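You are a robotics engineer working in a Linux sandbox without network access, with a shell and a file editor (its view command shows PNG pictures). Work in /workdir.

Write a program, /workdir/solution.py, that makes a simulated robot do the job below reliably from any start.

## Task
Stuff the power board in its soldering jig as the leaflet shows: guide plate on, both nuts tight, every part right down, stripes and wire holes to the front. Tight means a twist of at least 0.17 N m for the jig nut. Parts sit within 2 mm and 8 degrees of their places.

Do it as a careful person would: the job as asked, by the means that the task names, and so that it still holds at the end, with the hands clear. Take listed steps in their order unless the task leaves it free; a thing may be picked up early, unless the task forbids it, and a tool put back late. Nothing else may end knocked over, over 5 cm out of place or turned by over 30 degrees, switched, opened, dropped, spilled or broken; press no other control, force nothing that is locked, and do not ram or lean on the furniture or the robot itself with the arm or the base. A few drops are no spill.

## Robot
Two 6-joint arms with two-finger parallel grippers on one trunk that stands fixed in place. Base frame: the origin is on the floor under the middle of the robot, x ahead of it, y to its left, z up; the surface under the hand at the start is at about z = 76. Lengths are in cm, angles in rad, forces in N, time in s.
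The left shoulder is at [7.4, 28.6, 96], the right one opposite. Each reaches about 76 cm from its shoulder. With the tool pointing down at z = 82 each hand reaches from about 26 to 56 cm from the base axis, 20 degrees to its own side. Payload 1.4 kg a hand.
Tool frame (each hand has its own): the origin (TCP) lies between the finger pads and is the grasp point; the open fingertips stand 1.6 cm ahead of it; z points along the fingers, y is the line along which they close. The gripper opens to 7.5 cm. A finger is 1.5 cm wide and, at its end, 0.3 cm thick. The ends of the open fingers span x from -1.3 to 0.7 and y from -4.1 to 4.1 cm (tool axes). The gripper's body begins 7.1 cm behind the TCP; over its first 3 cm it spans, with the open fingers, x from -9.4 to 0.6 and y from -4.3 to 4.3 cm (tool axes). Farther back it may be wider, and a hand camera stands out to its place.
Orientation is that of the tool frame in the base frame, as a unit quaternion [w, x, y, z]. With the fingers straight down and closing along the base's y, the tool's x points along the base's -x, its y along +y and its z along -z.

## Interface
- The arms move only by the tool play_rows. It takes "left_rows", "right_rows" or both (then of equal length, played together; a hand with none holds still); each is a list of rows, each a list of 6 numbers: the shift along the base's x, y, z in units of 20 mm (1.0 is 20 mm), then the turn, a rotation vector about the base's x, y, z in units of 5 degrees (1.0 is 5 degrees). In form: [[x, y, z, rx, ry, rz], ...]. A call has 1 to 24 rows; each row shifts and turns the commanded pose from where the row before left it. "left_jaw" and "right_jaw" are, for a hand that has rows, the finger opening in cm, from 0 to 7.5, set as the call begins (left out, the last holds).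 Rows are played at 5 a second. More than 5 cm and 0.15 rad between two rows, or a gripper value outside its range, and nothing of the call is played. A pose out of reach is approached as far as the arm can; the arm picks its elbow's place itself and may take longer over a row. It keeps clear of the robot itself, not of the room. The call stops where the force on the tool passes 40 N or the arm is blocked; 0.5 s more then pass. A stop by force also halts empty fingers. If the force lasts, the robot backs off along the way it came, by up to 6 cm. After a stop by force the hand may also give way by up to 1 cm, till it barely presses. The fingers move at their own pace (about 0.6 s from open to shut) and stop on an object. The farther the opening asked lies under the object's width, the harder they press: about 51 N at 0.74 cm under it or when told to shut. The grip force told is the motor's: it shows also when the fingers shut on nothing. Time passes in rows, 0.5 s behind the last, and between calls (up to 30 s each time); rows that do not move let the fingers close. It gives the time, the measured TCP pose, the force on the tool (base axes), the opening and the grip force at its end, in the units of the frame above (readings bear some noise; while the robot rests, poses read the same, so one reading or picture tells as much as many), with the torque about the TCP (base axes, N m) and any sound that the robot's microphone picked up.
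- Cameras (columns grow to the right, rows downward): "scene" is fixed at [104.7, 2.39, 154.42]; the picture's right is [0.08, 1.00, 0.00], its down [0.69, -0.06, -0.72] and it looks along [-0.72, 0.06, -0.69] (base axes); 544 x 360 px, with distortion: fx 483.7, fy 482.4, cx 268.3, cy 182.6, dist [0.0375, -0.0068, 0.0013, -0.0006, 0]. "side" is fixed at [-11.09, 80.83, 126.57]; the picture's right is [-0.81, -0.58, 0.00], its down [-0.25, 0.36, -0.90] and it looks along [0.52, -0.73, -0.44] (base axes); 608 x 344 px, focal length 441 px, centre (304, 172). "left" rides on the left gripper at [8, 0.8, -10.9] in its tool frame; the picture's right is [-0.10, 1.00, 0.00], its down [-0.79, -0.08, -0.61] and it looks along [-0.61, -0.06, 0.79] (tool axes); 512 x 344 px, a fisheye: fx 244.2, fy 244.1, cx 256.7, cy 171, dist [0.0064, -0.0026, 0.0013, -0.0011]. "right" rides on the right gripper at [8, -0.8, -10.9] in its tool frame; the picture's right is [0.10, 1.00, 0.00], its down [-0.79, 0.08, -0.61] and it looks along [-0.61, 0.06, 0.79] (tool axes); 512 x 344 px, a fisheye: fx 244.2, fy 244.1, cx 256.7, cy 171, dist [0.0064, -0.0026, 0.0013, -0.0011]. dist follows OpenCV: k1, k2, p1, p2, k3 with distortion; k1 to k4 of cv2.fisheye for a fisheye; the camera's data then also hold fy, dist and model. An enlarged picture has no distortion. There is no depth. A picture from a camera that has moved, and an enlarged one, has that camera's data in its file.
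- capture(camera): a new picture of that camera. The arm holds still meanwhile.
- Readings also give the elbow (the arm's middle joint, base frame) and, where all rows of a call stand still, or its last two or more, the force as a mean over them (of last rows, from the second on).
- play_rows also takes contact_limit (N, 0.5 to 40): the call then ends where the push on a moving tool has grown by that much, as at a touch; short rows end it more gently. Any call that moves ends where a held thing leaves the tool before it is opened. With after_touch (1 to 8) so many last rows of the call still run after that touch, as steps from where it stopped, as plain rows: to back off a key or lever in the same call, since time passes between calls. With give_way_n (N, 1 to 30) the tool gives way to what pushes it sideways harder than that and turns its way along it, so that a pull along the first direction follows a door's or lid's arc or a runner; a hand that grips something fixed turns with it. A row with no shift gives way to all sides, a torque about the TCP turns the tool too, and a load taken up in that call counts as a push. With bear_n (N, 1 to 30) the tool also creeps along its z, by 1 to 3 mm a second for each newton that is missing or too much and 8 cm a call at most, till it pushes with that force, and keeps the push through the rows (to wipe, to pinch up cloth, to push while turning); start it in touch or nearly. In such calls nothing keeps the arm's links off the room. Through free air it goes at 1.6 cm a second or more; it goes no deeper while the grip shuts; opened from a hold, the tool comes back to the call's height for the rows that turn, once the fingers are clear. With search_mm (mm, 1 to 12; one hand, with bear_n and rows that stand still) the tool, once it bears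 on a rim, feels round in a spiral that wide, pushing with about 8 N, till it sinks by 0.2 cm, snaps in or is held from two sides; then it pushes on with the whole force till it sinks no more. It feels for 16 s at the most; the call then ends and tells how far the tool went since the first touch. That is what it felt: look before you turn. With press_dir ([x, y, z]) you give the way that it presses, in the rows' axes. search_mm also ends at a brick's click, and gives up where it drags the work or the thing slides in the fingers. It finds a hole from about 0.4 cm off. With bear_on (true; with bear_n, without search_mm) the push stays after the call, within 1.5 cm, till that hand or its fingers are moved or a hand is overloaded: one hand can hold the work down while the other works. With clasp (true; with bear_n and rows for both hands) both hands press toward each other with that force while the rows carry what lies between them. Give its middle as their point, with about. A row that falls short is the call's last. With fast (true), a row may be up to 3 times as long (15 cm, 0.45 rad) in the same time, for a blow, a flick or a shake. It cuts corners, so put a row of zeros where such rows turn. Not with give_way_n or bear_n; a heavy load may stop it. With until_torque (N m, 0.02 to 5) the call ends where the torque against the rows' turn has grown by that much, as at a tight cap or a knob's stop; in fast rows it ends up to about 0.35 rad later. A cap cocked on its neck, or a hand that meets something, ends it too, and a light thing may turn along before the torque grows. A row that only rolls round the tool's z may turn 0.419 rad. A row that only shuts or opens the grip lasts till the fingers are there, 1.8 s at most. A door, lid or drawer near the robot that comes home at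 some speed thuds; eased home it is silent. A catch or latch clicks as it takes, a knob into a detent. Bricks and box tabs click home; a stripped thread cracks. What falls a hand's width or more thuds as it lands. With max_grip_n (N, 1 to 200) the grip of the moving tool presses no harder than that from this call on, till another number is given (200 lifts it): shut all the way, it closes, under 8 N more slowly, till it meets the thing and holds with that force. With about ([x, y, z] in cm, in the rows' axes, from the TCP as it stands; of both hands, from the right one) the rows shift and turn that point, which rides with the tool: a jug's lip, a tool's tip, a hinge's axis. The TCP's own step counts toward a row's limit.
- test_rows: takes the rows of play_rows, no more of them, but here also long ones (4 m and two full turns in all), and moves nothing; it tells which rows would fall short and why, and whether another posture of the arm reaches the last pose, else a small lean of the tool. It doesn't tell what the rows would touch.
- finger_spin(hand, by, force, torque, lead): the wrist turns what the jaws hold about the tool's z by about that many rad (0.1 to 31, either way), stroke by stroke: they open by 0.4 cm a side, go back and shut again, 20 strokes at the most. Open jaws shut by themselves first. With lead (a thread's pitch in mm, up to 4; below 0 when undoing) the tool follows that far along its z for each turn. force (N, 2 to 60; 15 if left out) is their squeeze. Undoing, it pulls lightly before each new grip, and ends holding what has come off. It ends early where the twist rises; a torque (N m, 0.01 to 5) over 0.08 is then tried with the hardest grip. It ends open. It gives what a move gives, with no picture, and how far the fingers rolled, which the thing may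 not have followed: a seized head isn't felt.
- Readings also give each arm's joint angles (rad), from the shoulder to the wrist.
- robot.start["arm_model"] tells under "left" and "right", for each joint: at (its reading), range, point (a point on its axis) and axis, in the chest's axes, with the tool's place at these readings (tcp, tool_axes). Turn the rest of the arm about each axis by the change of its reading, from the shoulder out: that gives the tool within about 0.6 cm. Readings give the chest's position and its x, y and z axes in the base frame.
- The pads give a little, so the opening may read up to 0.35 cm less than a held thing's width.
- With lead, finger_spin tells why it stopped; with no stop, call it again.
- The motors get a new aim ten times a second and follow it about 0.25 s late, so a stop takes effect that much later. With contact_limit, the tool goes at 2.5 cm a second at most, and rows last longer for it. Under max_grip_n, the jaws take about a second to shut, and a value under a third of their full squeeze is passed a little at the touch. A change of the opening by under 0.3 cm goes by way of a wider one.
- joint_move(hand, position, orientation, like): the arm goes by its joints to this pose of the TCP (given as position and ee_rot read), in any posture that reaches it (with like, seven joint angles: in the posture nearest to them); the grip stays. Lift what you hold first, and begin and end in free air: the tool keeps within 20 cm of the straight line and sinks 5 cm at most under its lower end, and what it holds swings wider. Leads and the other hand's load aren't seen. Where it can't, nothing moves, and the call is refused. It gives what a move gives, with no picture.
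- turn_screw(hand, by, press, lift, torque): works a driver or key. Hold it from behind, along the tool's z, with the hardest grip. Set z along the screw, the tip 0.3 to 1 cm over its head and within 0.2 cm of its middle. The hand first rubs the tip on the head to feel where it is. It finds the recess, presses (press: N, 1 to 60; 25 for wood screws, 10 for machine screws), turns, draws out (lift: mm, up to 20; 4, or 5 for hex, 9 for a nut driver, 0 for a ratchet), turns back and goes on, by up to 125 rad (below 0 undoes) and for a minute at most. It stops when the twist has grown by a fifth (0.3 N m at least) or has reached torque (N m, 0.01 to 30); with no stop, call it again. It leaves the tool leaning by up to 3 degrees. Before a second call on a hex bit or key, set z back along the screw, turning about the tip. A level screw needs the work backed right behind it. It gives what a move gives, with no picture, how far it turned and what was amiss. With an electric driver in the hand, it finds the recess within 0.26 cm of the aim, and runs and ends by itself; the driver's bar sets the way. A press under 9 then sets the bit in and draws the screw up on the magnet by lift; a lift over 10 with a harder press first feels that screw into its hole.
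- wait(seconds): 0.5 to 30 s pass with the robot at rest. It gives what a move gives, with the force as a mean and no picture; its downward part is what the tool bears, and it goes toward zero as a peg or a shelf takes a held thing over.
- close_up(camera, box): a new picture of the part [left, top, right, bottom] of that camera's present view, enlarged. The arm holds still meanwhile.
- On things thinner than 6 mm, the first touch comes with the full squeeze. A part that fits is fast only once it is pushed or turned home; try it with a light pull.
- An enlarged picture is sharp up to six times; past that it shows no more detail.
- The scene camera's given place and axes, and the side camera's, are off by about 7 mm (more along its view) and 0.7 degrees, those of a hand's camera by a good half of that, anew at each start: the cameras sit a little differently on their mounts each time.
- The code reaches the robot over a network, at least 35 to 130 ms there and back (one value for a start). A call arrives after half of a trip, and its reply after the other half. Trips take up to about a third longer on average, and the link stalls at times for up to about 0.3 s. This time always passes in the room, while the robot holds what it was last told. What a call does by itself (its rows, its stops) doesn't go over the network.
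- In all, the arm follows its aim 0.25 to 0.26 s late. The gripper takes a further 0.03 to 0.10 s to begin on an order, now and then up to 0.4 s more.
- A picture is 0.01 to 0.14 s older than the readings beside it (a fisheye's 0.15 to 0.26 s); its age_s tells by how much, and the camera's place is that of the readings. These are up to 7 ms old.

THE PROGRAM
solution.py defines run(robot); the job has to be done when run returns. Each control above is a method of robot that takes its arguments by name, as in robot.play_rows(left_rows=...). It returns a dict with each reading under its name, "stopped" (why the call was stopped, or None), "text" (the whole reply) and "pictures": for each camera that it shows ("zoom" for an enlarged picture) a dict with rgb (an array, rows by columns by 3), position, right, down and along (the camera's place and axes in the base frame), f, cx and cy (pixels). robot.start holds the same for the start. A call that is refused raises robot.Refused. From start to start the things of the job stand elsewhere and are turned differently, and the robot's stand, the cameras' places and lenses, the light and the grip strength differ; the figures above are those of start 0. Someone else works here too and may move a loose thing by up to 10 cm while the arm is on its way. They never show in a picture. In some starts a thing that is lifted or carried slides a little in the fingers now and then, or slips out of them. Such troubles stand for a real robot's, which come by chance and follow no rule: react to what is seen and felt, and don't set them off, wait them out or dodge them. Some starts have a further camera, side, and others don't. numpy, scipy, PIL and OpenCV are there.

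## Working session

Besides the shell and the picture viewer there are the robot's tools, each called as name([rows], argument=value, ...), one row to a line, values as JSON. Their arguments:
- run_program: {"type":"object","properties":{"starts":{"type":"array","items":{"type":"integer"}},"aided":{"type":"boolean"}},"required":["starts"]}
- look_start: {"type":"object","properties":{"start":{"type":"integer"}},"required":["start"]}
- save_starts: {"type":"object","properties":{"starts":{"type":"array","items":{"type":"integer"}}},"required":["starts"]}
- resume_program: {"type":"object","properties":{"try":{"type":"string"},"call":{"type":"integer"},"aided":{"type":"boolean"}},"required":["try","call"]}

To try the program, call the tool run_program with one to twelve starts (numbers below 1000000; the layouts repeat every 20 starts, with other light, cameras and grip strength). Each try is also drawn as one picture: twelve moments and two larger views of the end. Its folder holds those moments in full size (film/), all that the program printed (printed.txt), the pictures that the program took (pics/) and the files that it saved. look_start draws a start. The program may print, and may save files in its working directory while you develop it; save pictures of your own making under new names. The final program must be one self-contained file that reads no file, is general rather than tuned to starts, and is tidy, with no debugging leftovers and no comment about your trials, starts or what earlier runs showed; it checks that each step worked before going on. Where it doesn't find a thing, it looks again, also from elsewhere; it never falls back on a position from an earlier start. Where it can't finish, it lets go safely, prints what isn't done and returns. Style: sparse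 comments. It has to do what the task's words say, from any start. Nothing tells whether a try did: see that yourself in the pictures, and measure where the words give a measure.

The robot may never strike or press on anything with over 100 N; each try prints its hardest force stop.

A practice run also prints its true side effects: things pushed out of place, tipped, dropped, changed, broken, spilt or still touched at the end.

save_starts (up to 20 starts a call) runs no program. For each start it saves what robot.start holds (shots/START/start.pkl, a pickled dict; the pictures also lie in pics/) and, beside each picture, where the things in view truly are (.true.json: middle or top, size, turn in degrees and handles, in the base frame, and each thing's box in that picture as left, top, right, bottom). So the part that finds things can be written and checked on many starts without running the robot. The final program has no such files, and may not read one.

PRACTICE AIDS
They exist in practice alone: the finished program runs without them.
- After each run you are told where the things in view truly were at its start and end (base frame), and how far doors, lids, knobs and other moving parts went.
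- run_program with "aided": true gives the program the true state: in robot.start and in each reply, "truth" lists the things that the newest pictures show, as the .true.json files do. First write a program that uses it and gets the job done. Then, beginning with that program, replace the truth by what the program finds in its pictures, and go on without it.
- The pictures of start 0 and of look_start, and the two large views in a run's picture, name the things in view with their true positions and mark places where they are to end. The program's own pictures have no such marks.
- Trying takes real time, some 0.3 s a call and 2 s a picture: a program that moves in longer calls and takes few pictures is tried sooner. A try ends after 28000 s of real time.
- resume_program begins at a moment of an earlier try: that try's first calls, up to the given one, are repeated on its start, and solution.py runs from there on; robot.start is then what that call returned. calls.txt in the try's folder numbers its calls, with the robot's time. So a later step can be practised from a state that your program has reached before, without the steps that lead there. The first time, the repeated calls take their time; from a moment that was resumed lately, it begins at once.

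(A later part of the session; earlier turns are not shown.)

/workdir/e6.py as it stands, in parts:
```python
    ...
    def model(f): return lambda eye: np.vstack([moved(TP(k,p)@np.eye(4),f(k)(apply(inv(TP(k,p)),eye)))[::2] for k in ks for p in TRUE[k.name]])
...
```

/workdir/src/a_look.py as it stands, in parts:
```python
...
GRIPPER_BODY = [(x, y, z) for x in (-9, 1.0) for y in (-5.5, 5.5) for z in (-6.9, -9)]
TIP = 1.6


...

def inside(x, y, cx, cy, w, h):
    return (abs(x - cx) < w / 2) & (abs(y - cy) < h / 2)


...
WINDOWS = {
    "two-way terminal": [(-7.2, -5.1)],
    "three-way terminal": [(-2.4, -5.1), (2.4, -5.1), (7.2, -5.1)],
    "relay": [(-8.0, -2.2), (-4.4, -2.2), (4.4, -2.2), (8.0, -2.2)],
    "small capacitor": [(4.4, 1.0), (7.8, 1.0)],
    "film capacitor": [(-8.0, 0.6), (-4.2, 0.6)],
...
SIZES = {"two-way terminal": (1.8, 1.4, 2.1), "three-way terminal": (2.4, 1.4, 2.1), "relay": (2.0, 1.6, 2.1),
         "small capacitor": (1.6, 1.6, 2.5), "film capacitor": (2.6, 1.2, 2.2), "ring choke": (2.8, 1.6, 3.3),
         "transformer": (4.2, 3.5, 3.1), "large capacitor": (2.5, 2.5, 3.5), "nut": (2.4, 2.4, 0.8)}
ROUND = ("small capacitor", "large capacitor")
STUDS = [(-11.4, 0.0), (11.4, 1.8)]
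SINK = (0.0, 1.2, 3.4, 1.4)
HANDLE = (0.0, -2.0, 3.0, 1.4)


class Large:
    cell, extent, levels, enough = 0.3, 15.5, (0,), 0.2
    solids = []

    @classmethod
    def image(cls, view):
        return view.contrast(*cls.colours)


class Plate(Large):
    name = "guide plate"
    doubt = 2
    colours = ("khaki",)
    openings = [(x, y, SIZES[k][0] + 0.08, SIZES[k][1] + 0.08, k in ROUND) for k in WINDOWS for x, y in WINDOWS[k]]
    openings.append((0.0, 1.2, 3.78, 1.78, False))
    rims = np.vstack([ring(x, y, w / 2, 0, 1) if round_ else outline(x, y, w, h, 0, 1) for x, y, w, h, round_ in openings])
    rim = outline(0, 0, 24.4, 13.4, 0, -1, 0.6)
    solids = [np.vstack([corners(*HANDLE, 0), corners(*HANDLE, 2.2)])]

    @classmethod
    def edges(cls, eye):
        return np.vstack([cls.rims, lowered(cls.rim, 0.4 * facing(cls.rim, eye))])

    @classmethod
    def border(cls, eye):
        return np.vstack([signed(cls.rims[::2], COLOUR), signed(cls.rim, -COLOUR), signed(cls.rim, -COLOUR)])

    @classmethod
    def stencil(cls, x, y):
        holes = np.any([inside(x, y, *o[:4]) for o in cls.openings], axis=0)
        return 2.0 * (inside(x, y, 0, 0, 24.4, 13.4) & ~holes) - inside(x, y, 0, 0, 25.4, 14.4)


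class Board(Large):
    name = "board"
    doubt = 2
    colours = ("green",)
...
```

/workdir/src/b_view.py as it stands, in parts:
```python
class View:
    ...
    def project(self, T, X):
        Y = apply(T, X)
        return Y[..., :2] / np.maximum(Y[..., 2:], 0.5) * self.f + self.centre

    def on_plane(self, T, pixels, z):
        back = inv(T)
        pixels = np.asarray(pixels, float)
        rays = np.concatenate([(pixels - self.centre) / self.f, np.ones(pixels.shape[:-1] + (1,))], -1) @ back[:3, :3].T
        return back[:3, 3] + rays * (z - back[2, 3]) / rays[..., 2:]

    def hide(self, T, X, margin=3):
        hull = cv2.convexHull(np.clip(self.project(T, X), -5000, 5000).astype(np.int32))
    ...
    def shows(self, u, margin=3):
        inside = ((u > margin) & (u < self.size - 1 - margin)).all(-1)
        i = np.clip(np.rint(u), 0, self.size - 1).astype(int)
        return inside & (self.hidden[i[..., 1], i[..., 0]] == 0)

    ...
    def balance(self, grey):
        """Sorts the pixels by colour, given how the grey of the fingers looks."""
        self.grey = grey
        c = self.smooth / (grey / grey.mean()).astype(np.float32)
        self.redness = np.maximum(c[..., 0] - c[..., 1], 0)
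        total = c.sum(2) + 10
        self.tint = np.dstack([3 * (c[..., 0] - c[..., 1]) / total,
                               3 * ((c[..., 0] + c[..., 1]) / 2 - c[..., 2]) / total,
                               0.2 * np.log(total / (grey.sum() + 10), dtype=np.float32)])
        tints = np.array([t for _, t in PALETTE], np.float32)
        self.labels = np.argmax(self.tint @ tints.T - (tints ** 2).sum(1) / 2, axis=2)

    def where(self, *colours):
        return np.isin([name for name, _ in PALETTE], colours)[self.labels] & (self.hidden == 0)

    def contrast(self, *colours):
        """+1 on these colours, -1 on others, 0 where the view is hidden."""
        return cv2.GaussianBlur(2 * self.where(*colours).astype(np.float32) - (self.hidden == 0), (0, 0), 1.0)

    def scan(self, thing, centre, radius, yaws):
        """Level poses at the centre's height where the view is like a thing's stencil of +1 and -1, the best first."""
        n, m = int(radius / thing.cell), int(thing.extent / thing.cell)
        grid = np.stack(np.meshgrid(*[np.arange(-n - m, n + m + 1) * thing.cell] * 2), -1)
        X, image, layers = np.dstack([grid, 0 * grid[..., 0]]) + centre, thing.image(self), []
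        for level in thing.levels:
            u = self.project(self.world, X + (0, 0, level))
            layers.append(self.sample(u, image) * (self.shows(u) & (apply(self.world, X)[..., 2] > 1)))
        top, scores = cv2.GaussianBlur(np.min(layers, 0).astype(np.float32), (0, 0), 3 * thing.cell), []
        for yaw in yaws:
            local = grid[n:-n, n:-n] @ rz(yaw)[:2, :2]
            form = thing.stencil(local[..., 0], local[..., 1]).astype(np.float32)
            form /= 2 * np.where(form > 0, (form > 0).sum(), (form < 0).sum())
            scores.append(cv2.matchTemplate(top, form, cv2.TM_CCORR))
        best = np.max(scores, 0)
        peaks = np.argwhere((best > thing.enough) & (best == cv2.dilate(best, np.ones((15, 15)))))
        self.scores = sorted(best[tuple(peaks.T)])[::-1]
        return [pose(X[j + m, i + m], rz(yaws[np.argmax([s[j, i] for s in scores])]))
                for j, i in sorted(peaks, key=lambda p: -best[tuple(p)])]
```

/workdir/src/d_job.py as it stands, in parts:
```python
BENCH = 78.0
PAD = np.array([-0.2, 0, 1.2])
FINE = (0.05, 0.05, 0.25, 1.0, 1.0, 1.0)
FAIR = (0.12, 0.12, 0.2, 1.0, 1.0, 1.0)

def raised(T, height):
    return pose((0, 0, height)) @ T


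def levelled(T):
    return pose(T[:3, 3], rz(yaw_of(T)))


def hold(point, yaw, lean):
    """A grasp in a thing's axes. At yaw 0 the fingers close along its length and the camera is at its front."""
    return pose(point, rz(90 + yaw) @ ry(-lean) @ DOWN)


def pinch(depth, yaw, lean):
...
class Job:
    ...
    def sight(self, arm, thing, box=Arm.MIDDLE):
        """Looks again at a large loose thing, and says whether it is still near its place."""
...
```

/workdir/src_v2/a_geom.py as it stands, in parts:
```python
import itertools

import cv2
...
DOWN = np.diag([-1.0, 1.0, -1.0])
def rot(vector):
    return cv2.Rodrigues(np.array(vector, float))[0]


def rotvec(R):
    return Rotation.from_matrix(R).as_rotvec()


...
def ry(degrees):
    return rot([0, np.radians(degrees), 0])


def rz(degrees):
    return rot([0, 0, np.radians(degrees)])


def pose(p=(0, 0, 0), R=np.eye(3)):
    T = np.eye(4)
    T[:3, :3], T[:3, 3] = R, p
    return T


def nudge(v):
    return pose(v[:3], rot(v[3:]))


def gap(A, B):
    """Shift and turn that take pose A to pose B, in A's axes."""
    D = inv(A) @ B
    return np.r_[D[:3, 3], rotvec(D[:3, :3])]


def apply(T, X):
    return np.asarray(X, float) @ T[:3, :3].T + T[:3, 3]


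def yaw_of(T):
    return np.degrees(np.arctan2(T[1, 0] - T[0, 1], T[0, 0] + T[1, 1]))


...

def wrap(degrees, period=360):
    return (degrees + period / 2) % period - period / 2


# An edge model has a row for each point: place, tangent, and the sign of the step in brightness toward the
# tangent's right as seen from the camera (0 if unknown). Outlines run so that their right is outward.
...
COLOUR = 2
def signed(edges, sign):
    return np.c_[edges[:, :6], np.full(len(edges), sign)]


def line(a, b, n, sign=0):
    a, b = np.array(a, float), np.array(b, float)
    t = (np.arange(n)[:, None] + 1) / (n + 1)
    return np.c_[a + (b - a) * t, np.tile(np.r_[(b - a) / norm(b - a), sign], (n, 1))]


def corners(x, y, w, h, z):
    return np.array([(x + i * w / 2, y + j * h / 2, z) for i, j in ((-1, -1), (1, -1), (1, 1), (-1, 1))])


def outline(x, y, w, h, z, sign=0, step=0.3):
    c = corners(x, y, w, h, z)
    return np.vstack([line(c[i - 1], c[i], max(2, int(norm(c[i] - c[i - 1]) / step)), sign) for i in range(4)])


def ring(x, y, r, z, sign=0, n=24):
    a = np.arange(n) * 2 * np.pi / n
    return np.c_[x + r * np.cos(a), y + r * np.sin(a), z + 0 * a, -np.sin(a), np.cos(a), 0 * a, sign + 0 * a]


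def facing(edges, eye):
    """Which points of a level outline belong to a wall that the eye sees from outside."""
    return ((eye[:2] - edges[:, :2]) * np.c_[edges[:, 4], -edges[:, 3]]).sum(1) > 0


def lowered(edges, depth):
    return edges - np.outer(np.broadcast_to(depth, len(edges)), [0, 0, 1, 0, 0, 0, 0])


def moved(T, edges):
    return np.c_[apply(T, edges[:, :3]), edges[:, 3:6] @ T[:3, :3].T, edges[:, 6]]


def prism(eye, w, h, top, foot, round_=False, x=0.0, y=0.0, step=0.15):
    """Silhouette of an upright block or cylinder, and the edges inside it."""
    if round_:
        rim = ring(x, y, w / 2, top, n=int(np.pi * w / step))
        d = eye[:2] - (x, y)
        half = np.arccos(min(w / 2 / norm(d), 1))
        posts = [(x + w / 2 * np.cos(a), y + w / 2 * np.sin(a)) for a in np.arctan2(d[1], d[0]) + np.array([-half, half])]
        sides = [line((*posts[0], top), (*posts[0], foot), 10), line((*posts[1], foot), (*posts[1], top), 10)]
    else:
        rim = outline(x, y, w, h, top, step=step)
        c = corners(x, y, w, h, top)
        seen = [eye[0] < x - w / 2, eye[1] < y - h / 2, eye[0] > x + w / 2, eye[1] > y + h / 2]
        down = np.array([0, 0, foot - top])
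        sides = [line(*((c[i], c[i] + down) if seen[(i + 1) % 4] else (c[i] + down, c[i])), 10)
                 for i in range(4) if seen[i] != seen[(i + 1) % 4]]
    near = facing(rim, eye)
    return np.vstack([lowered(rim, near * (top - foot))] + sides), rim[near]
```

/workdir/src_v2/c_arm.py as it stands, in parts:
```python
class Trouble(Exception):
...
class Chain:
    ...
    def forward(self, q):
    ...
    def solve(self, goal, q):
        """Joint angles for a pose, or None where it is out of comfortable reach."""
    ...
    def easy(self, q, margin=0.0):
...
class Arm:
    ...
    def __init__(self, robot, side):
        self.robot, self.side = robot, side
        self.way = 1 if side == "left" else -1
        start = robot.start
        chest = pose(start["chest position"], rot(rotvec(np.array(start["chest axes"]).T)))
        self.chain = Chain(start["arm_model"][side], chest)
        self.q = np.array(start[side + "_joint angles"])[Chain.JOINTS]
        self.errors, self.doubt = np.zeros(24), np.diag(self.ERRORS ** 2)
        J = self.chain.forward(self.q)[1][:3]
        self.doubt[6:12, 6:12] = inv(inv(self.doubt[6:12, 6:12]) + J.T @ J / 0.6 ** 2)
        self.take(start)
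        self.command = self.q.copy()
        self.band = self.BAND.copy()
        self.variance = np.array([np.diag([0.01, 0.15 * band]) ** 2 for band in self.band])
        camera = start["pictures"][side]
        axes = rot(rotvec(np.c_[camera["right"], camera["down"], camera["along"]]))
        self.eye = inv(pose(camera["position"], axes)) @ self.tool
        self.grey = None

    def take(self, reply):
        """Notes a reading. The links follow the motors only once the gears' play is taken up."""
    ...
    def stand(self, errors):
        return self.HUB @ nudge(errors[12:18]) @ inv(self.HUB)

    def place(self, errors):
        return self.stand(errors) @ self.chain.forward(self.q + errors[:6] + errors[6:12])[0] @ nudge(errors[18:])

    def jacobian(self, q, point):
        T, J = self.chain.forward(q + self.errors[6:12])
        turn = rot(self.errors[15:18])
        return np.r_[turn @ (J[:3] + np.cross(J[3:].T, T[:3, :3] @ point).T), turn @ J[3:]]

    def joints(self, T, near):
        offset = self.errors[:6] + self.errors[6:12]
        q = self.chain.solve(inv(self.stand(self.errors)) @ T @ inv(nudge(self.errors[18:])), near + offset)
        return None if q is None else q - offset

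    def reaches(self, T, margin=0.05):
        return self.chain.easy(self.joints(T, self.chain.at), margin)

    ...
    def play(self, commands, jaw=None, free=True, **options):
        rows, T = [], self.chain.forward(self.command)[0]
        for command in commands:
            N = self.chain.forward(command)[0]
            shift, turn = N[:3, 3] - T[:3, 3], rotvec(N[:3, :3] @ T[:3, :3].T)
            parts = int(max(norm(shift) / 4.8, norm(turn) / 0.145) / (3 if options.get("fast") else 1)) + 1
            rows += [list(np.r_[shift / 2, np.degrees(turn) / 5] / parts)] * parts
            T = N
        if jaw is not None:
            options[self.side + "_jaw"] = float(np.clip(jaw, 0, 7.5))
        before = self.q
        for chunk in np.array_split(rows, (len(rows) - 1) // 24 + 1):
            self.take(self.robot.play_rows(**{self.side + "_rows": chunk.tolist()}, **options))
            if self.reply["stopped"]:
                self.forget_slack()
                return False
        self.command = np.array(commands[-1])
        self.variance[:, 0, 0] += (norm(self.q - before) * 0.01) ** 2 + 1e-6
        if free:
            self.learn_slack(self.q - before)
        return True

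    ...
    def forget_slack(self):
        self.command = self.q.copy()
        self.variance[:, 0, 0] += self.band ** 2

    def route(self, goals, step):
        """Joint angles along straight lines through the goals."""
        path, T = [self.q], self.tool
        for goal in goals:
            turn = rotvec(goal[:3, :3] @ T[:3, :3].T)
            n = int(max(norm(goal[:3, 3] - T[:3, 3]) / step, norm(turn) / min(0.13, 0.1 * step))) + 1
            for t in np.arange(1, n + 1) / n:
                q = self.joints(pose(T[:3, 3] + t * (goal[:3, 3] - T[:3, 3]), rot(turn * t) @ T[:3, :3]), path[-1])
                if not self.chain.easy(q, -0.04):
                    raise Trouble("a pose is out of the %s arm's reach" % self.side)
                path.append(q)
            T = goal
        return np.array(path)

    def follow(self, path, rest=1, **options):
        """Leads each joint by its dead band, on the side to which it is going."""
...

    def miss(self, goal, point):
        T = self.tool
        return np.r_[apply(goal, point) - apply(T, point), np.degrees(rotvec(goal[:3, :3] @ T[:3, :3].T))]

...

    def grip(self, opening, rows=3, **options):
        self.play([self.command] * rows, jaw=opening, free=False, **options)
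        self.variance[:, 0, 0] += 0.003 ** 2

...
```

View /workdir/v/b.png

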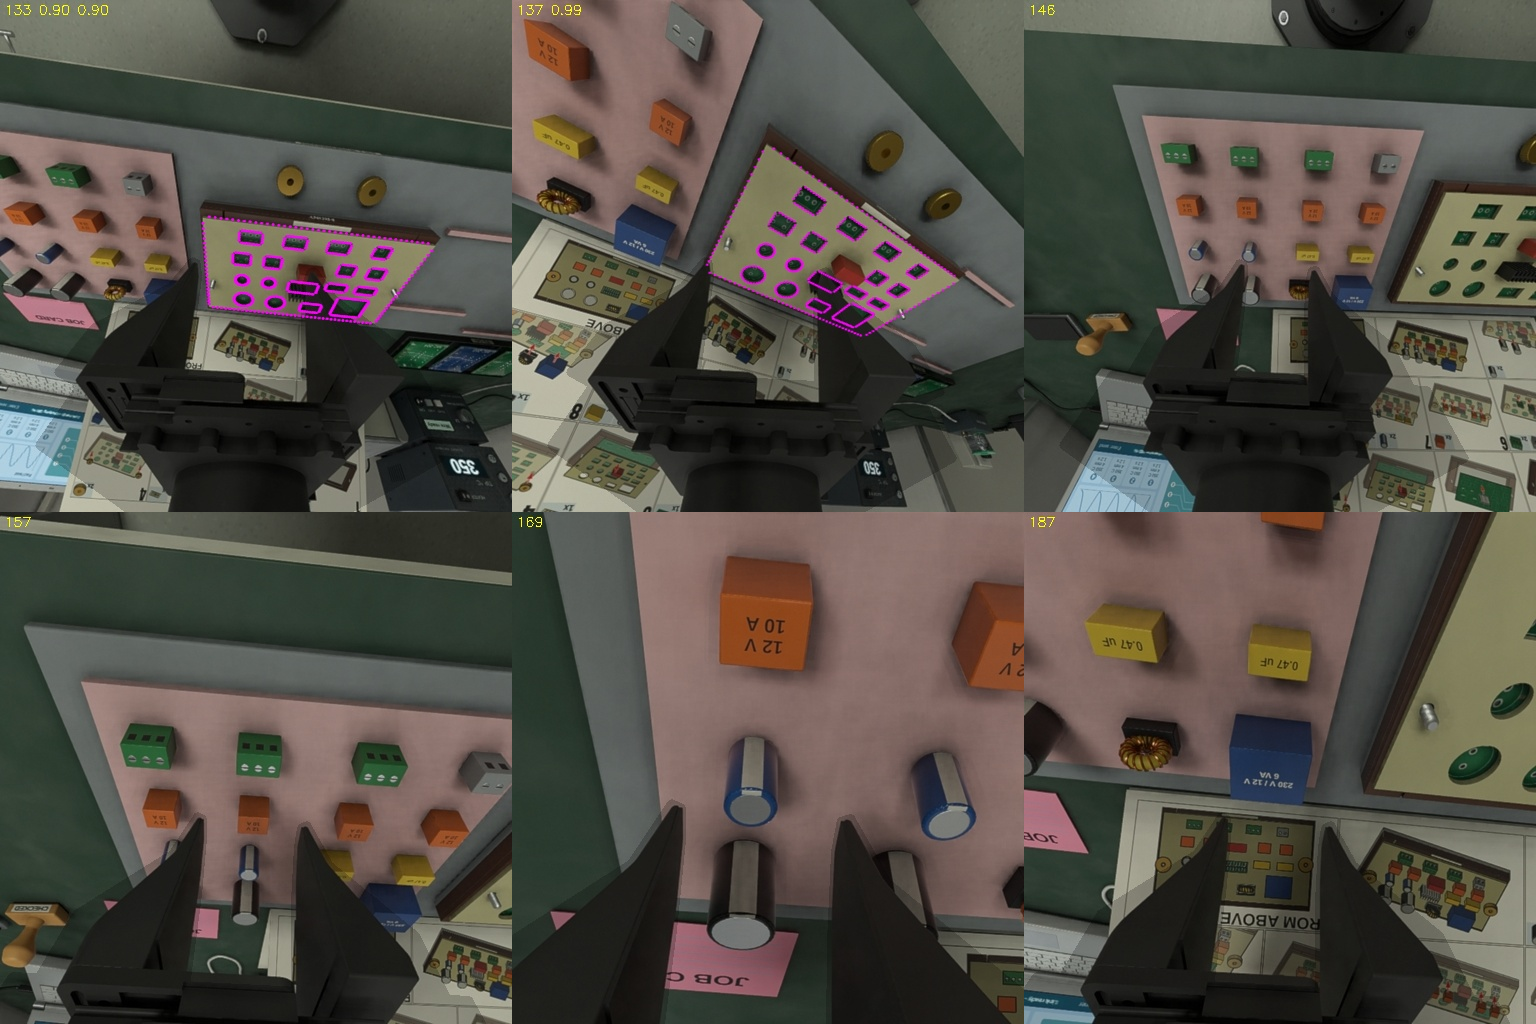

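```bash
cd /workdir && df -h . | tail -1; du -sh runs; ls runs/017_start1/pics | head -5; ls runs/017_start1/pics | wc -l; cp -r src src_v3 && python - <<'E'
import re
s=open('src/a_geom.py').read()
s=s.replace("import itertools\n","import copy\nimport itertools\n")
s=s.replace('''def yaw_of(T):''','''def raised(T, height):
    return pose((0, 0, height)) @ T


def levelled(T):
    return pose(T[:3, 3], rz(yaw_of(T)))


def apart(A, B):
    return norm(A[:2, 3] - B[:2, 3])


def yaw_of(T):''')
s=s.replace('''def wrap(degrees, period=360):
    return (degrees + period / 2) % period - period / 2


''','')
s=s.replace('''def moved(T, edges):
    return np.c_[apply(T, edges[:, :3]), edges[:, 3:6] @ T[:3, :3].T, edges[:, 6]]
''','''def unblocked(edges, eye, blocks):
    """The points that the eye sees past some upright blocks, each given as (x, y, length, width, top)."""
    bounds = np.array([[(x - w / 2 - 0.15, y - h / 2 - 0.15, -1), (x + w / 2 + 0.15, y + h / 2 + 0.15, top + 0.1)]
                       for x, y, w, h, top in blocks])
    X = edges[:, None, None, :3]
    t = (bounds - X) / (eye - X + 1e-9)
    enter, leave = t.min(2).max(2), t.max(2).min(2)
    return edges[~((enter < leave) & (leave > 0)).any(1)]
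''')
s=s.replace("def prism(eye, w, h, top, foot, round_=False, x=0.0, y=0.0, step=0.15):","def prism(eye, w, h, top, foot, round_=False, step=0.15):")
s=s.replace('''        rim = ring(x, y, w / 2, top, n=int(np.pi * w / step))
        d = eye[:2] - (x, y)
        half = np.arccos(min(w / 2 / norm(d), 1))
        posts = [(x + w / 2 * np.cos(a), y + w / 2 * np.sin(a)) for a in np.arctan2(d[1], d[0]) + np.array([-half, half])]
''','''        rim = ring(0, 0, w / 2, top, n=int(np.pi * w / step))
        half = np.arccos(min(w / 2 / norm(eye[:2]), 1))
        posts = [(w / 2 * np.cos(a), w / 2 * np.sin(a)) for a in np.arctan2(eye[1], eye[0]) + np.array([-half, half])]
''').replace('''        rim = outline(x, y, w, h, top, step=step)
        c = corners(x, y, w, h, top)
        seen = [eye[0] < x - w / 2, eye[1] < y - h / 2, eye[0] > x + w / 2, eye[1] > y + h / 2]
''','''        rim = outline(0, 0, w, h, top, step=step)
        c = corners(0, 0, w, h, top)
        seen = [eye[0] < -w / 2, eye[1] < -h / 2, eye[0] > w / 2, eye[1] > h / 2]
''')
open('src/a_geom.py','w').write(s)

s=open('src/a_look.py').read()
head=s[:s.index('SINK = ')].replace('TIP = 1.6\n','PAD = np.array([-0.2, 0, 1.2])\n')
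head=head.replace('''def inside(x, y''','''def hold(point, lean):
    """A grasp in a thing's axes: the fingers close along its length and the camera is at its front."""
    return pose(point, rz(90) @ ry(-lean) @ DOWN)


def inside(x, y''')
body='''SINK = (0.0, 1.2, 3.4, 1.4)
HANDLE = (0.0, -2.0, 3.0, 1.4)
# Heights above the guide plate's top, once that is on.
BOARD_TOP, FOAM_TOP, MAT_TOP, TIGHT_NUT_TOP = -0.7, -2.2, -2.7, 1.2


class Large:
    cell, extent, levels, enough = 0.3, 15.5, (0,), 0.2
    hang, looks, place = 3.0, (5.0, 2.2), None

    def image(self, view):
        return view.contrast(*self.colours)

    def hide(self, view, T):
        view.hide(T, self.rim[:, :3], 4)
        x, y, w, h, top = self.blocks[0]
        view.hide(T, np.vstack([corners(x, y, w, h, 0), corners(x, y, w, h, top)]))

    def match(self, view, T, slack, level=False):
        """Refines a pose that is within about slack cm of the thing's. Gives None if the thing isn't there."""
        turn = 0.03 * slack + 0.005
        spread = np.r_[[slack] * 3, [0.003 if level else turn] * 2, turn]
        reach = min(20.0, slack * view.f / max(T[2, 3], 10))
        if reach > 5:
            T, _ = view.fit(T, self.border, spread, np.geomspace(reach, 4, 4), self.image(view) * 30)
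        T, share = view.fit(T, self.edges, spread, (4, 2.5, 1.5, 1.5), view.redness)
        if level:
            T, share = view.fit(T, self.edges, (1, 1, 1, 0.03, 0.03, 0.03), (1.5,), view.redness)
        view.covariance = view.covariance * self.doubt ** 2
        return T if share > 0.6 and view.points > 40 else None

    def match_held(self, view, T):
        seen = self.match(view, T, 0.5)
        return self.match(view, T, 2.0) if seen is None else seen

    def seek(self, view, centre, radius, yaws):
        """Searches a view for the thing lying level near a point."""
        fits = []
        for T, turn in itertools.product(view.scan(self, centre, radius, yaws)[:1], (0, 180)[:1 + (np.ptp(yaws) > 180)]):
            fit = self.match(view, view.world @ T @ pose(R=rz(turn)), 2.0)
            if fit is not None:
                fits.append((view.points, fit))
        return self.match(view, max(fits, key=lambda f: f[0])[1], 0.3) if fits else None


class Plate(Large):
    name, colours, doubt = "guide plate", ("khaki",), 2
    length, grasp = HANDLE[2], hold((*HANDLE[:2], 2.3), 0)
    openings = [(x, y, SIZES[k][0] + 0.08, SIZES[k][1] + 0.08, k in ROUND) for k in WINDOWS for x, y in WINDOWS[k]]
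    openings.append((0.0, 1.2, 3.78, 1.78, False))
    rims = np.vstack([ring(x, y, w / 2, 0, 1) if round_ else outline(x, y, w, h, 0, 1) for x, y, w, h, round_ in openings])
    rim = outline(0, 0, 24.4, 13.4, 0, -1, 0.6)

    def __init__(self):
        self.blocks = [(*HANDLE, 2.2)]

    def edges(self, eye):
        return unblocked(np.vstack([self.rims, lowered(self.rim, 0.4 * facing(self.rim, eye))]), eye, self.blocks)

    def border(self, eye):
        rim = signed(self.rim, -COLOUR)
        return unblocked(np.vstack([signed(self.rims[::2], COLOUR), rim, rim]), eye, self.blocks)

    def stencil(self, x, y):
        holes = np.any([inside(x, y, *o[:4]) for o in self.openings], axis=0)
        return 2.0 * (inside(x, y, 0, 0, 24.4, 13.4) & ~holes) - inside(x, y, 0, 0, 25.4, 14.4)


class Board(Large):
    name, colours, doubt = "board", ("green",), 2
    length, grasp = SINK[2], hold((*SINK[:2], 2.7), 6)
    legs = {"two-way terminal": [(-0.4, 0), (0.4, 0)], "three-way terminal": [(-0.75, 0), (0, 0), (0.75, 0)],
            "relay": corners(0, 0, 1.2, 0.8, 0)[:, :2], "small capacitor": [(0, -0.375), (0, 0.375)],
            "film capacitor": [(-1, 0), (1, 0)], "ring choke": corners(0, 0, 1.8, 0.8, 0)[:, :2],
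            "transformer": corners(0, 0, 2.0, 2.5, 0)[:, :2], "large capacitor": [(0, -0.5), (0, 0.5)]}
    pads = np.vstack([ring(x + i, y + j, 0.23, 0, -1, 6) for k, pins in legs.items() for x, y in WINDOWS[k] for i, j in pins])
    rim = outline(0, 0, 20, 13, 0)
    blocks = [(*SINK, 2.6)]

    def edges(self, eye):
        return unblocked(np.vstack([self.pads, lowered(self.rim, 0.16 * facing(self.rim, eye))]), eye, self.blocks)

    def border(self, eye):
        return signed(self.rim, -COLOUR)

    def stencil(self, x, y):
        return 2.0 * (inside(x, y, 0, 0, 20, 13) & ~inside(x, y, *SINK)) - inside(x, y, 0, 0, 22, 15)


class Jig(Large):
    name, colours, doubt = "jig", ("brown",), 5
    rim = outline(0, 0, 24.96, 14.96, 0)
    label = np.vstack([outline(0, -7.15, 6, 0.5, 0, -1, 0.2), line((3, -7.3, 0), (3, -7, 0), 14, -1),
                       line((-3, -7, 0), (-3, -7.3, 0), 14, -1)])

    def edges(self, eye):
        return np.vstack([signed(self.rim[~facing(self.rim, eye + (0, -2, 0))], -COLOUR), self.label])

    def border(self, eye):
        foot = lowered(self.rim, 1.7 * facing(self.rim, eye))
        return np.vstack([signed(foot[::2], -COLOUR), signed(self.label[-28:], COLOUR)])

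    def stencil(self, x, y):
        frame = inside(x, y, 0, 0, 25, 15) & ~inside(x, y, 0, 0, 19.4, 12.4) & ~inside(x, y, 0, -7.15, 6, 0.6)
        return 2.0 * frame - (inside(x, y, 0, 0, 27, 17) & ~inside(x, y, 0, 0, 16, 9))


class Block:
    """A small thing. Its origin is the middle of its top."""
    cell, enough, round_, depth, looks = 0.1, 0.5, False, 0.5, (3.0, 1.5)
    yaws, yaw_spread = np.arange(-75, 76, 15), 0.15

    def __init__(self, name, *colours):
        self.name, self.colours = name, colours
        self.length, self.width, self.height = SIZES[name]
        self.extent = np.hypot(self.length, self.width) / 2 + 0.5
        self.levels, self.hang, self.rests = (0, -self.height), self.height + 0.7, FOAM_TOP + self.height

    def at(self, place):
        piece = copy.copy(self)
        piece.place = place
        return piece

    def pinch(self, lean):
        """A grasp with the fingertips' lowest corner a set depth under the top."""
        return hold((0, 0, 0.7 * np.sin(np.radians(lean - 12)) - self.depth), lean) @ pose(-PAD)

    def hide(self, view, T):
        top = ring(0, 0, self.length / 2, 0, n=12)[:, :3] if self.round_ else corners(0, 0, self.length, self.width, 0)
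        view.hide(T, np.vstack([top, top - (0, 0, self.height + 0.5)]))

    def image(self, view):
        return view.contrast(*self.colours)

    def stencil(self, x, y):
        return 2.0 * inside(x, y, 0, 0, self.length, self.width) - inside(x, y, 0, 0, self.length + 0.8, self.width + 0.8)

    def border(self, eye):
        return signed(prism(eye, self.length, self.width, 0, -self.height, self.round_)[0], -COLOUR)

    def edges(self, eye):
        return np.vstack(prism(eye, self.length - 0.04, self.width - 0.04, -0.01, 0.01 - self.height))

    def marked(self, view, T):
        """Whether the colours tell it from other things of a like outline."""
        return True

    def fit(self, view, T, spread, sunk=0.0):
        """Refines a pose, of which the lowest cm may be sunk out of sight. Gives None if the thing isn't there."""
        def shown(model):
            return lambda eye: (lambda edges: edges[edges[:, 2] >= sunk - self.height])(model(eye))

        prior, colour, pixels, slack = T, view.contrast(*self.colours) * 30, view.f / max(T[2, 3], 5), max(spread[:2])
        if slack > 0.3:
            T, _ = view.fit(T, shown(self.border), spread, np.geomspace(max(slack * pixels, 3), 3, 3), colour)
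        T, share = view.fit(T, shown(self.edges), spread, (max(0.2 * pixels, 3), 3, 2, 1.5), colour, 3, prior)
        return T if share > 0.65 and view.points > 20 else None

    def match(self, view, T, slack, height=0.4):
        T = self.fit(view, T, (slack, slack, height, 0.002, 0.002, self.yaw_spread))
        return T if T is not None and self.marked(view, T) else None

    def match_held(self, view, T):
        turn = self.yaw_spread if self.round_ else 0.008
        seen = self.fit(view, T, (0.1, 0.2, 0.12, 0.02, 0.006, turn))
        return self.fit(view, T, (0.2, 0.6, 0.6, 0.15, 0.02, turn)) if seen is None else seen


class Choke(Block):
    depth, enough = 1.3, 0.35
    MIDDLE, CORE, WINDING = np.array([0, 0, -1.38]), 0.78, 0.47

    def __init__(self, *args):
        super().__init__(*args)
        self.levels = (-0.7, -1.6)

    def stencil(self, x, y):
        return 2.0 * inside(x, y, 0, 0, 2.2, 1.0) - inside(x, y, 0, 0, 3.2, 2.0)

    def border(self, eye):
        return self.edges(eye)

    def edges(self, eye):
        base = signed(prism(eye, self.length, self.width - 0.04, -2.33, 0.01 - self.height)[0], 1)
        toward = (eye - base[:, :3]) / norm(eye - base[:, :3], axis=1, keepdims=True)
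        passing = base[:, None, :3] + toward[:, None] * np.arange(0, 4, 0.2)[:, None] - self.MIDDLE
        base = base[(np.hypot(norm(passing[..., ::2], axis=2) - self.CORE, passing[..., 1]) > 0.65).all(1)]
        a = np.radians(np.arange(-20, 201, 8))
        out, along = np.c_[np.cos(a), 0 * a, np.sin(a)], np.c_[-np.sin(a), 0 * a, np.cos(a)]
        core = self.MIDDLE + self.CORE * out
        side = np.cross(along, eye - core)
        side *= np.sign((side * out).sum(1, keepdims=True)) / norm(side, axis=1, keepdims=True)
        return np.vstack([base, np.c_[core + self.WINDING * side, np.cross(eye - core, side), np.full(len(a), -COLOUR)]])

    def marked(self, view, T):
        return view.share_of(T, line((-1.3, -0.8, -2.9), (1.3, -0.8, -2.9), 12), "black") > 0.5


class Can(Block):
    """An upright capacitor with a bright top in a dark rim, and a stripe down its front."""
    round_, enough, depth, yaws = True, 0.3, 0.7, np.zeros(1)

    def __init__(self, name, disc, stripe, *colours):
        super().__init__(name, *colours)
        self.disc, self.stripe, self.levels = disc, stripe, (0,)

    def image(self, view):
        brightness = np.log(view.smooth[..., 0] + 10)
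        bright = np.clip(5 * (brightness - cv2.GaussianBlur(brightness, (0, 0), 5)), -1, 1)
        return np.where(view.where("grey", "blue", "black"), bright, 0)

    def stencil(self, x, y):
        r = np.hypot(x, y)
        return 1.0 * (abs(r - self.disc + 0.2) < 0.15) - (abs(r - (self.disc + self.length / 2) / 2) < 0.09)

    def border(self, eye):
        disc = ring(0, 0, self.disc, 0, -1, 40)
        return disc[(disc[:, 1] > 0) | (abs(disc[:, 0]) > self.stripe + 0.05)]

    def edges(self, eye):
        r = self.length / 2
        rim = ring(0, 0, r - 0.02, -0.05, 1, 40)
        x, y = self.stripe, -np.sqrt(r ** 2 - self.stripe ** 2)
        stripe = [line((-x, y, -0.3), (-x, y, -self.height), 12, -1), line((x, y, -self.height), (x, y, -0.3), 12, -1),
                  line((-x, y, -self.height), (x, y, -self.height), 6, -1)]
        return np.vstack([self.border(eye), rim[~facing(rim, eye)]] + stripe * int(eye[1] < -abs(eye[0]) / 2))

    def marked(self, view, T):
        return view.share_of(T, ring(0, 0, (self.disc + self.length / 2) / 2, 0), *self.colours) > 0.4


class Knurled(Block):
    round_, depth, yaws, yaw_spread = True, 0.25, np.zeros(1), 0.002

    def __init__(self, *args):
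        super().__init__(*args)
        self.hang, self.rests = TIGHT_NUT_TOP + 1, MAT_TOP + TIGHT_NUT_TOP

    def stencil(self, x, y):
        r = np.hypot(x, y)
        return 2.0 * (r < 1.2) - (r < 1.6)

    def edges(self, eye):
        return np.vstack([prism(eye, 2.44, 2.44, -0.05, -0.8, True, step=0.3)[0], ring(0, 0, 0.32, 0, 1, 36)])


NUT = Knurled("nut", "yellow", "khaki")
PARTS = [Block("two-way terminal", "grey"), Block("three-way terminal", "green", "bench"), Block("relay", "orange", "red"),
         Can("small capacitor", 0.595, 0.305, "blue"), Block("film capacitor", "yellow"),
         Choke("ring choke", "orange", "yellow", "red"), Block("transformer", "blue"),
         Can("large capacitor", 1.05, 0.48, "black")]
'''
open('src/a_look.py','w').write(head+body)

s=open('src/b_view.py').read()
s=s.replace('''    def contrast(self''','''    def share_of(self, T, points, *colours):
        """The share of these points in sight that have one of the colours."""
        u = self.project(T, points[:, :3])
        u = np.rint(u[self.shows(u)]).astype(int)
        return self.where(*colours)[u[:, 1], u[:, 0]].sum() / max(len(u), 1)

    def contrast(self''')
s=s.replace('''    def on_plane(self, T, pixels, z):
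        back = inv(T)
        pixels = np.asarray(pixels, float)
        rays = np.concatenate([(pixels - self.centre) / self.f, np.ones(pixels.shape[:-1] + (1,))], -1) @ back[:3, :3].T
        return back[:3, 3] + rays * (z - back[2, 3]) / rays[..., 2:]

''','')
s=s.replace("        self.scores = sorted(best[tuple(peaks.T)])[::-1]\n","")
s=s.replace("        self.grey = grey\n","")
open('src/b_view.py','w').write(s)

s=open('src/c_arm.py').read()
s=s.replace('''        self.grey = None

    def take''','''        self.grey = self.load = self.local = None

    def take''')
s=s.replace('''    def place(self, errors):
        return self.stand(errors) @ self.chain.forward(self.q + errors[:6] + errors[6:12])[0] @ nudge(errors[18:])
''','''    def place(self, errors, turn=0):
        return self.stand(errors) @ self.chain.forward(self.q + turn + errors[:6] + errors[6:12])[0] @ nudge(errors[18:])
''')
s=s.replace('''            if self.reply["stopped"]:
                self.forget_slack()
                return False
''','''            if self.load and self.opening < self.load.length - 0.6:
                self.forget_slack()
                lost, self.load = self.load, None
                raise Trouble("the %s slipped out of the fingers" % lost.name)
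            if self.reply["stopped"]:
                self.forget_slack()
                return False
''')
a=s.index("    def miss(self, goal, point):"); b=s.index("    def grip(self")
s=s[:a]+'''    def miss(self, goal, point, arc=False):
        """What is left to a goal at a point of the tool, in cm and degrees, and how the joints act on that.
        With arc, it leaves out what lowering the shoulder to the goal's height would put right."""
        T, J = self.tool, self.jacobian(self.q, point)
        miss = np.r_[apply(goal, point) - apply(T, point), np.degrees(rotvec(goal[:3, :3] @ T[:3, :3].T))]
        J, slide = np.r_[J[:3], np.degrees(J[3:])], np.eye(6)
        if arc:
            slide[:, 2] += slide[2] - J[:, 1] / J[2, 1]
        return slide @ miss, slide @ J

    def near(self, goal, within, point, arc=False):
        return (np.abs(self.miss(goal, point, arc)[0]) < within).all()

    def settle(self, goal, within, point, arc=False, tries=4):
        """Nudges as few joints as will do, till a point of the tool is within these cm and degrees of the goal."""
        for _ in range(tries):
            if self.near(goal, within, point, arc):
                return
            miss, J = self.miss(goal, point, arc)
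            miss, J = miss / within, (J.T / within).T
            best, change = np.inf, None
            for used in itertools.product((False, True), repeat=6):
                A = J * used
                d = np.linalg.solve(A.T @ A + np.eye(6) * 400, A.T @ miss)
                cost = norm(A @ d - miss) ** 2 + norm(A * self.SCATTER) ** 2 + 400 * norm(d) ** 2
                if any(used) and cost < best:
                    best, change = cost, d
            way, slack = np.sign(change), self.command - self.q
            lead = np.where(way != 0, way * np.maximum(self.band, way * slack), 0.5 * slack)
            self.play([self.q + change + lead] * 2)

    def shoulder_turn(self, q, height):
        return np.eye(6)[1] * height / self.jacobian(q, PAD)[2, 1]

    def over(self, T, height):
        """The pose from which a dip by this height ends at T."""
        q = self.solved(T, self.q)
        return self.place(self.errors, q + self.shoulder_turn(q, height) - self.q)

    def dip(self, depth):
        """Lowers the tool by the shoulder alone: joints that stick and slip apart would take it off its line."""
        turn = self.shoulder_turn(self.q, -depth)
        steps = np.r_[np.linspace(0, 1, int(depth / 0.3) + 2), 1]
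        self.play([self.q + np.sign(turn) * self.band + turn * t for t in steps], free=False)

    def bear(self, steps, point=(0, 0, 0), local=None, free=False, **options):
        """Takes a held thing through steps of (pose, force, rows). The joints' springs give the force at a point of it."""
        path, local = [self.q], self.local if local is None else local
        for T, force, rows in steps:
            q = self.solved(T @ inv(local), path[-1])
            load = self.jacobian(q, apply(local, point))[:3].T @ (rz(yaw_of(T)) @ force)
            path += list(np.linspace(path[-1], q + load / self.STIFFNESS, rows + 1)[1:])
        return self.follow(np.array(path), free=free, **options)

    def held_off(self, T):
        """How far the held thing is from a pose, in cm and degrees."""
        return gap(T, self.tool @ self.local) * np.r_[1, 1, 1, np.degrees([1, 1, 1])]

'''+s[b:]
s=s.replace('''    def reaches(self, T, margin=0.05):''','''    def solved(self, T, near):
        q = self.joints(T, near)
        if not self.chain.easy(q, -0.04):
            raise Trouble("a pose is out of the %s arm's reach" % self.side)
        return q

    def reaches(self, T, margin=0.05):''')
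s=s.replace('''                q = self.joints(pose(T[:3, 3] + t * (goal[:3, 3] - T[:3, 3]), rot(turn * t) @ T[:3, :3]), path[-1])
                if not self.chain.easy(q, -0.04):
                    raise Trouble("a pose is out of the %s arm's reach" % self.side)
                path.append(q)
''','''                path.append(self.solved(pose(T[:3, 3] + t * (goal[:3, 3] - T[:3, 3]), rot(turn * t) @ T[:3, :3]), path[-1]))
''')
open('src/c_arm.py','w').write(s)
E
cat dev.py
```

```text
/dev/vda        252G  2.7G   79G   4% /
1.2G	runs
000_left.json
000_left.png
000_right.json
000_right.png
000_scene.json
84
import glob,pickle,sys,time
from mont import mont
for f in sorted(glob.glob('/workdir/src/*.py')):
    exec(compile(open(f).read(),f,'exec'))
np.set_printoptions(linewidth=200,suppress=True,precision=3)
from scipy.optimize import least_squares
def camT(p): return pose(p['position'],Rotation.from_matrix(np.c_[p['right'],p['down'],p['along']]).as_matrix())
def qR(q): return Rotation.from_quat([q[1],q[2],q[3],q[0]]).as_matrix()
def load(path):
    log=pickle.load(open(path,'rb'))
    return dict((n,dict(r['pictures']['zoom'],hand=h,read=a)) for n,h,a,r in log if 'zoom' in r['pictures'])
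def draw(v,T,X,scale=1,col=(255,0,255),im=None,r=1):
    if im is None: im=cv2.resize(v.rgb,None,fx=scale,fy=scale,interpolation=cv2.INTER_CUBIC)
    for u in (v.project(T,np.asarray(X)[:,:3])+0.5)*scale-0.5:
        if np.abs(u).max()<5000: cv2.circle(im,(int(u[0]*16),int(u[1]*16)),int(16*r),col,-1,cv2.LINE_AA,4)
    return im
def getview(p,TE,w=7.5):
    v=View(p)
    X=[(0.85,sg*(w/2+y),z) for sg in (-1,1) for y,z in ((0.9,-3.5),(0.9,-4),(1.2,-4),(1.0,-4.5),(1.4,-4.5),(0.7,-3))]
    f=np.median(v.sample(v.project(TE,np.array(X,float))),0)
    for sg in (-1,1):
        for h in FINGER_HULLS: v.hide(TE,(np.array(h)+(0,w/2,0))*(1,sg,1))
    v.hide(TE,GRIPPER_BODY)
    v.balance(f); return v
COL={'grey':(150,150,160),'black':(0,0,0),'bench':(30,70,50),'green':(0,200,80),'khaki':(220,210,140),'brown':(120,60,30),'pink':(255,160,190),'red':(255,0,0),'orange':(255,130,0),'yellow':(255,255,0),'blue':(0,60,255)}
def labim(v):
    im=np.array([COL[n] for n,_ in PALETTE],np.uint8)[v.labels]; im[v.hidden>0]=(v.rgb[v.hidden>0]//2+100); return im
def data009():
    L={s:load(f'runs/009_start{s}/log.pkl') for s in range(1,9)}
    P,TE,E=pickle.load(open('fing.pkl','rb'))
    for k in TE: TE[k]=TE[k]@pose((0.1,0,-0.07))
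    V={}
    for s in L:
        G={h:getview(L[s][n],TE[s,h]).grey for h,n in (('left','surveyL_0'),('right','surveyR_0'))}
        for n,p in L[s].items():
            if n[:2] in('fL','fR'): continue
            h=p['hand'];v=getview(p,TE[s,h]); v.balance(G[h]); v.hand=h; v.eye=TE[s,h]; a=p['read']
            v.tool=pose(a[h+'_position'],qR(a[h+'_ee_rot'])); v.q=np.array(a[h+'_joint angles'])[[0,1,3,4,5,6]]
            v.W=TE[s,h]@inv(v.tool); V[s,n[:-2]]=v
    return V
def fixed_outline(x,y,w,h,z,n,m,sign=0):
    c=corners(x,y,w,h,z); return np.vstack([line(c[i-1],c[i],n if i%2 else m,sign) for i in range(4)])
def wm(T,f,eye): return moved(T,f(apply(inv(T),eye)))
def bundle(V,Ts,model,par,names,reaches,fixpose=False):
    keys=list(Ts)
    for reach in reaches:
        rowsJ=[];rowsr=[];N=len(names)+6*len(keys)
        for j,k in enumerate(keys):
            v=V[k];T=Ts[k];eye=inv(T)[:3,3];m=model(par,eye,k);f,n,seen,good=v.find_edges(T,m,reach)
            r0=((v.project(T,m[:,:3])-f)*n).sum(1); J=np.zeros((len(m),N))
            for i,a in enumerate(names):
                m2=model(dict(par,**{a:par[a]+1e-5}),eye,k)
                if len(m2)==len(m): J[:,i]=np.clip((((v.project(T,m2[:,:3])-f)*n).sum(1)-r0)/1e-5,-200,200)
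            if not fixpose:
              for i in range(6): J[:,len(names)+6*j+i]=(((v.project(T@nudge(np.eye(6)[i]*1e-6),m[:,:3])-f)*n).sum(1)-r0)/1e-6
            rowsJ.append(J[good]);rowsr.append(r0[good])
        J=np.vstack(rowsJ);r=np.concatenate(rowsr);x=np.zeros(N)
        for _ in range(6):
            e=r+J@x;w=1/(1+(e/max(.4,reach/4))**2); x=-np.linalg.solve(J.T@(J*w[:,None])+np.eye(N)*10,J.T@(w*r))
        for i,a in enumerate(names): par[a]=float(par[a]+x[i])
        for j,k in enumerate(keys): Ts[k]=Ts[k]@nudge(x[len(names)+6*j:][:6])
        print(reach,np.median(np.abs(e)).round(3),(np.abs(e)<1).mean().round(3))
    print({k:round(v,3) for k,v in par.items()})
def rectify(v,T,z,x0,x1,y0,y1,s,gamma=0.7,grid=True):
    xs,ys=np.meshgrid(np.arange(x0,x1,1/s),np.arange(y1,y0,-1/s))
    u=v.project(T,np.dstack([xs,ys,xs*0+z])).astype(np.float32)
    im=cv2.remap(np.clip((v.rgb/255.)**gamma*265,0,255).astype(np.uint8),u[...,0],u[...,1],cv2.INTER_CUBIC)
    if grid:
        for x in range(int(np.ceil(x0)),int(x1)+1):
            for y in range(int(np.ceil(y0)),int(y1)+1): cv2.circle(im,(int(round((x-x0)*s)),int(round((y1-y)*s))),1,(0,255,255),-1)
            cv2.putText(im,str(x),(int((x-x0)*s)-8,12),0,.35,(255,255,0))
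        for y in range(int(np.ceil(y0)),int(y1)+1): cv2.putText(im,str(y),(2,int((y1-y)*s)+4),0,.35,(255,255,0))
    return im
```

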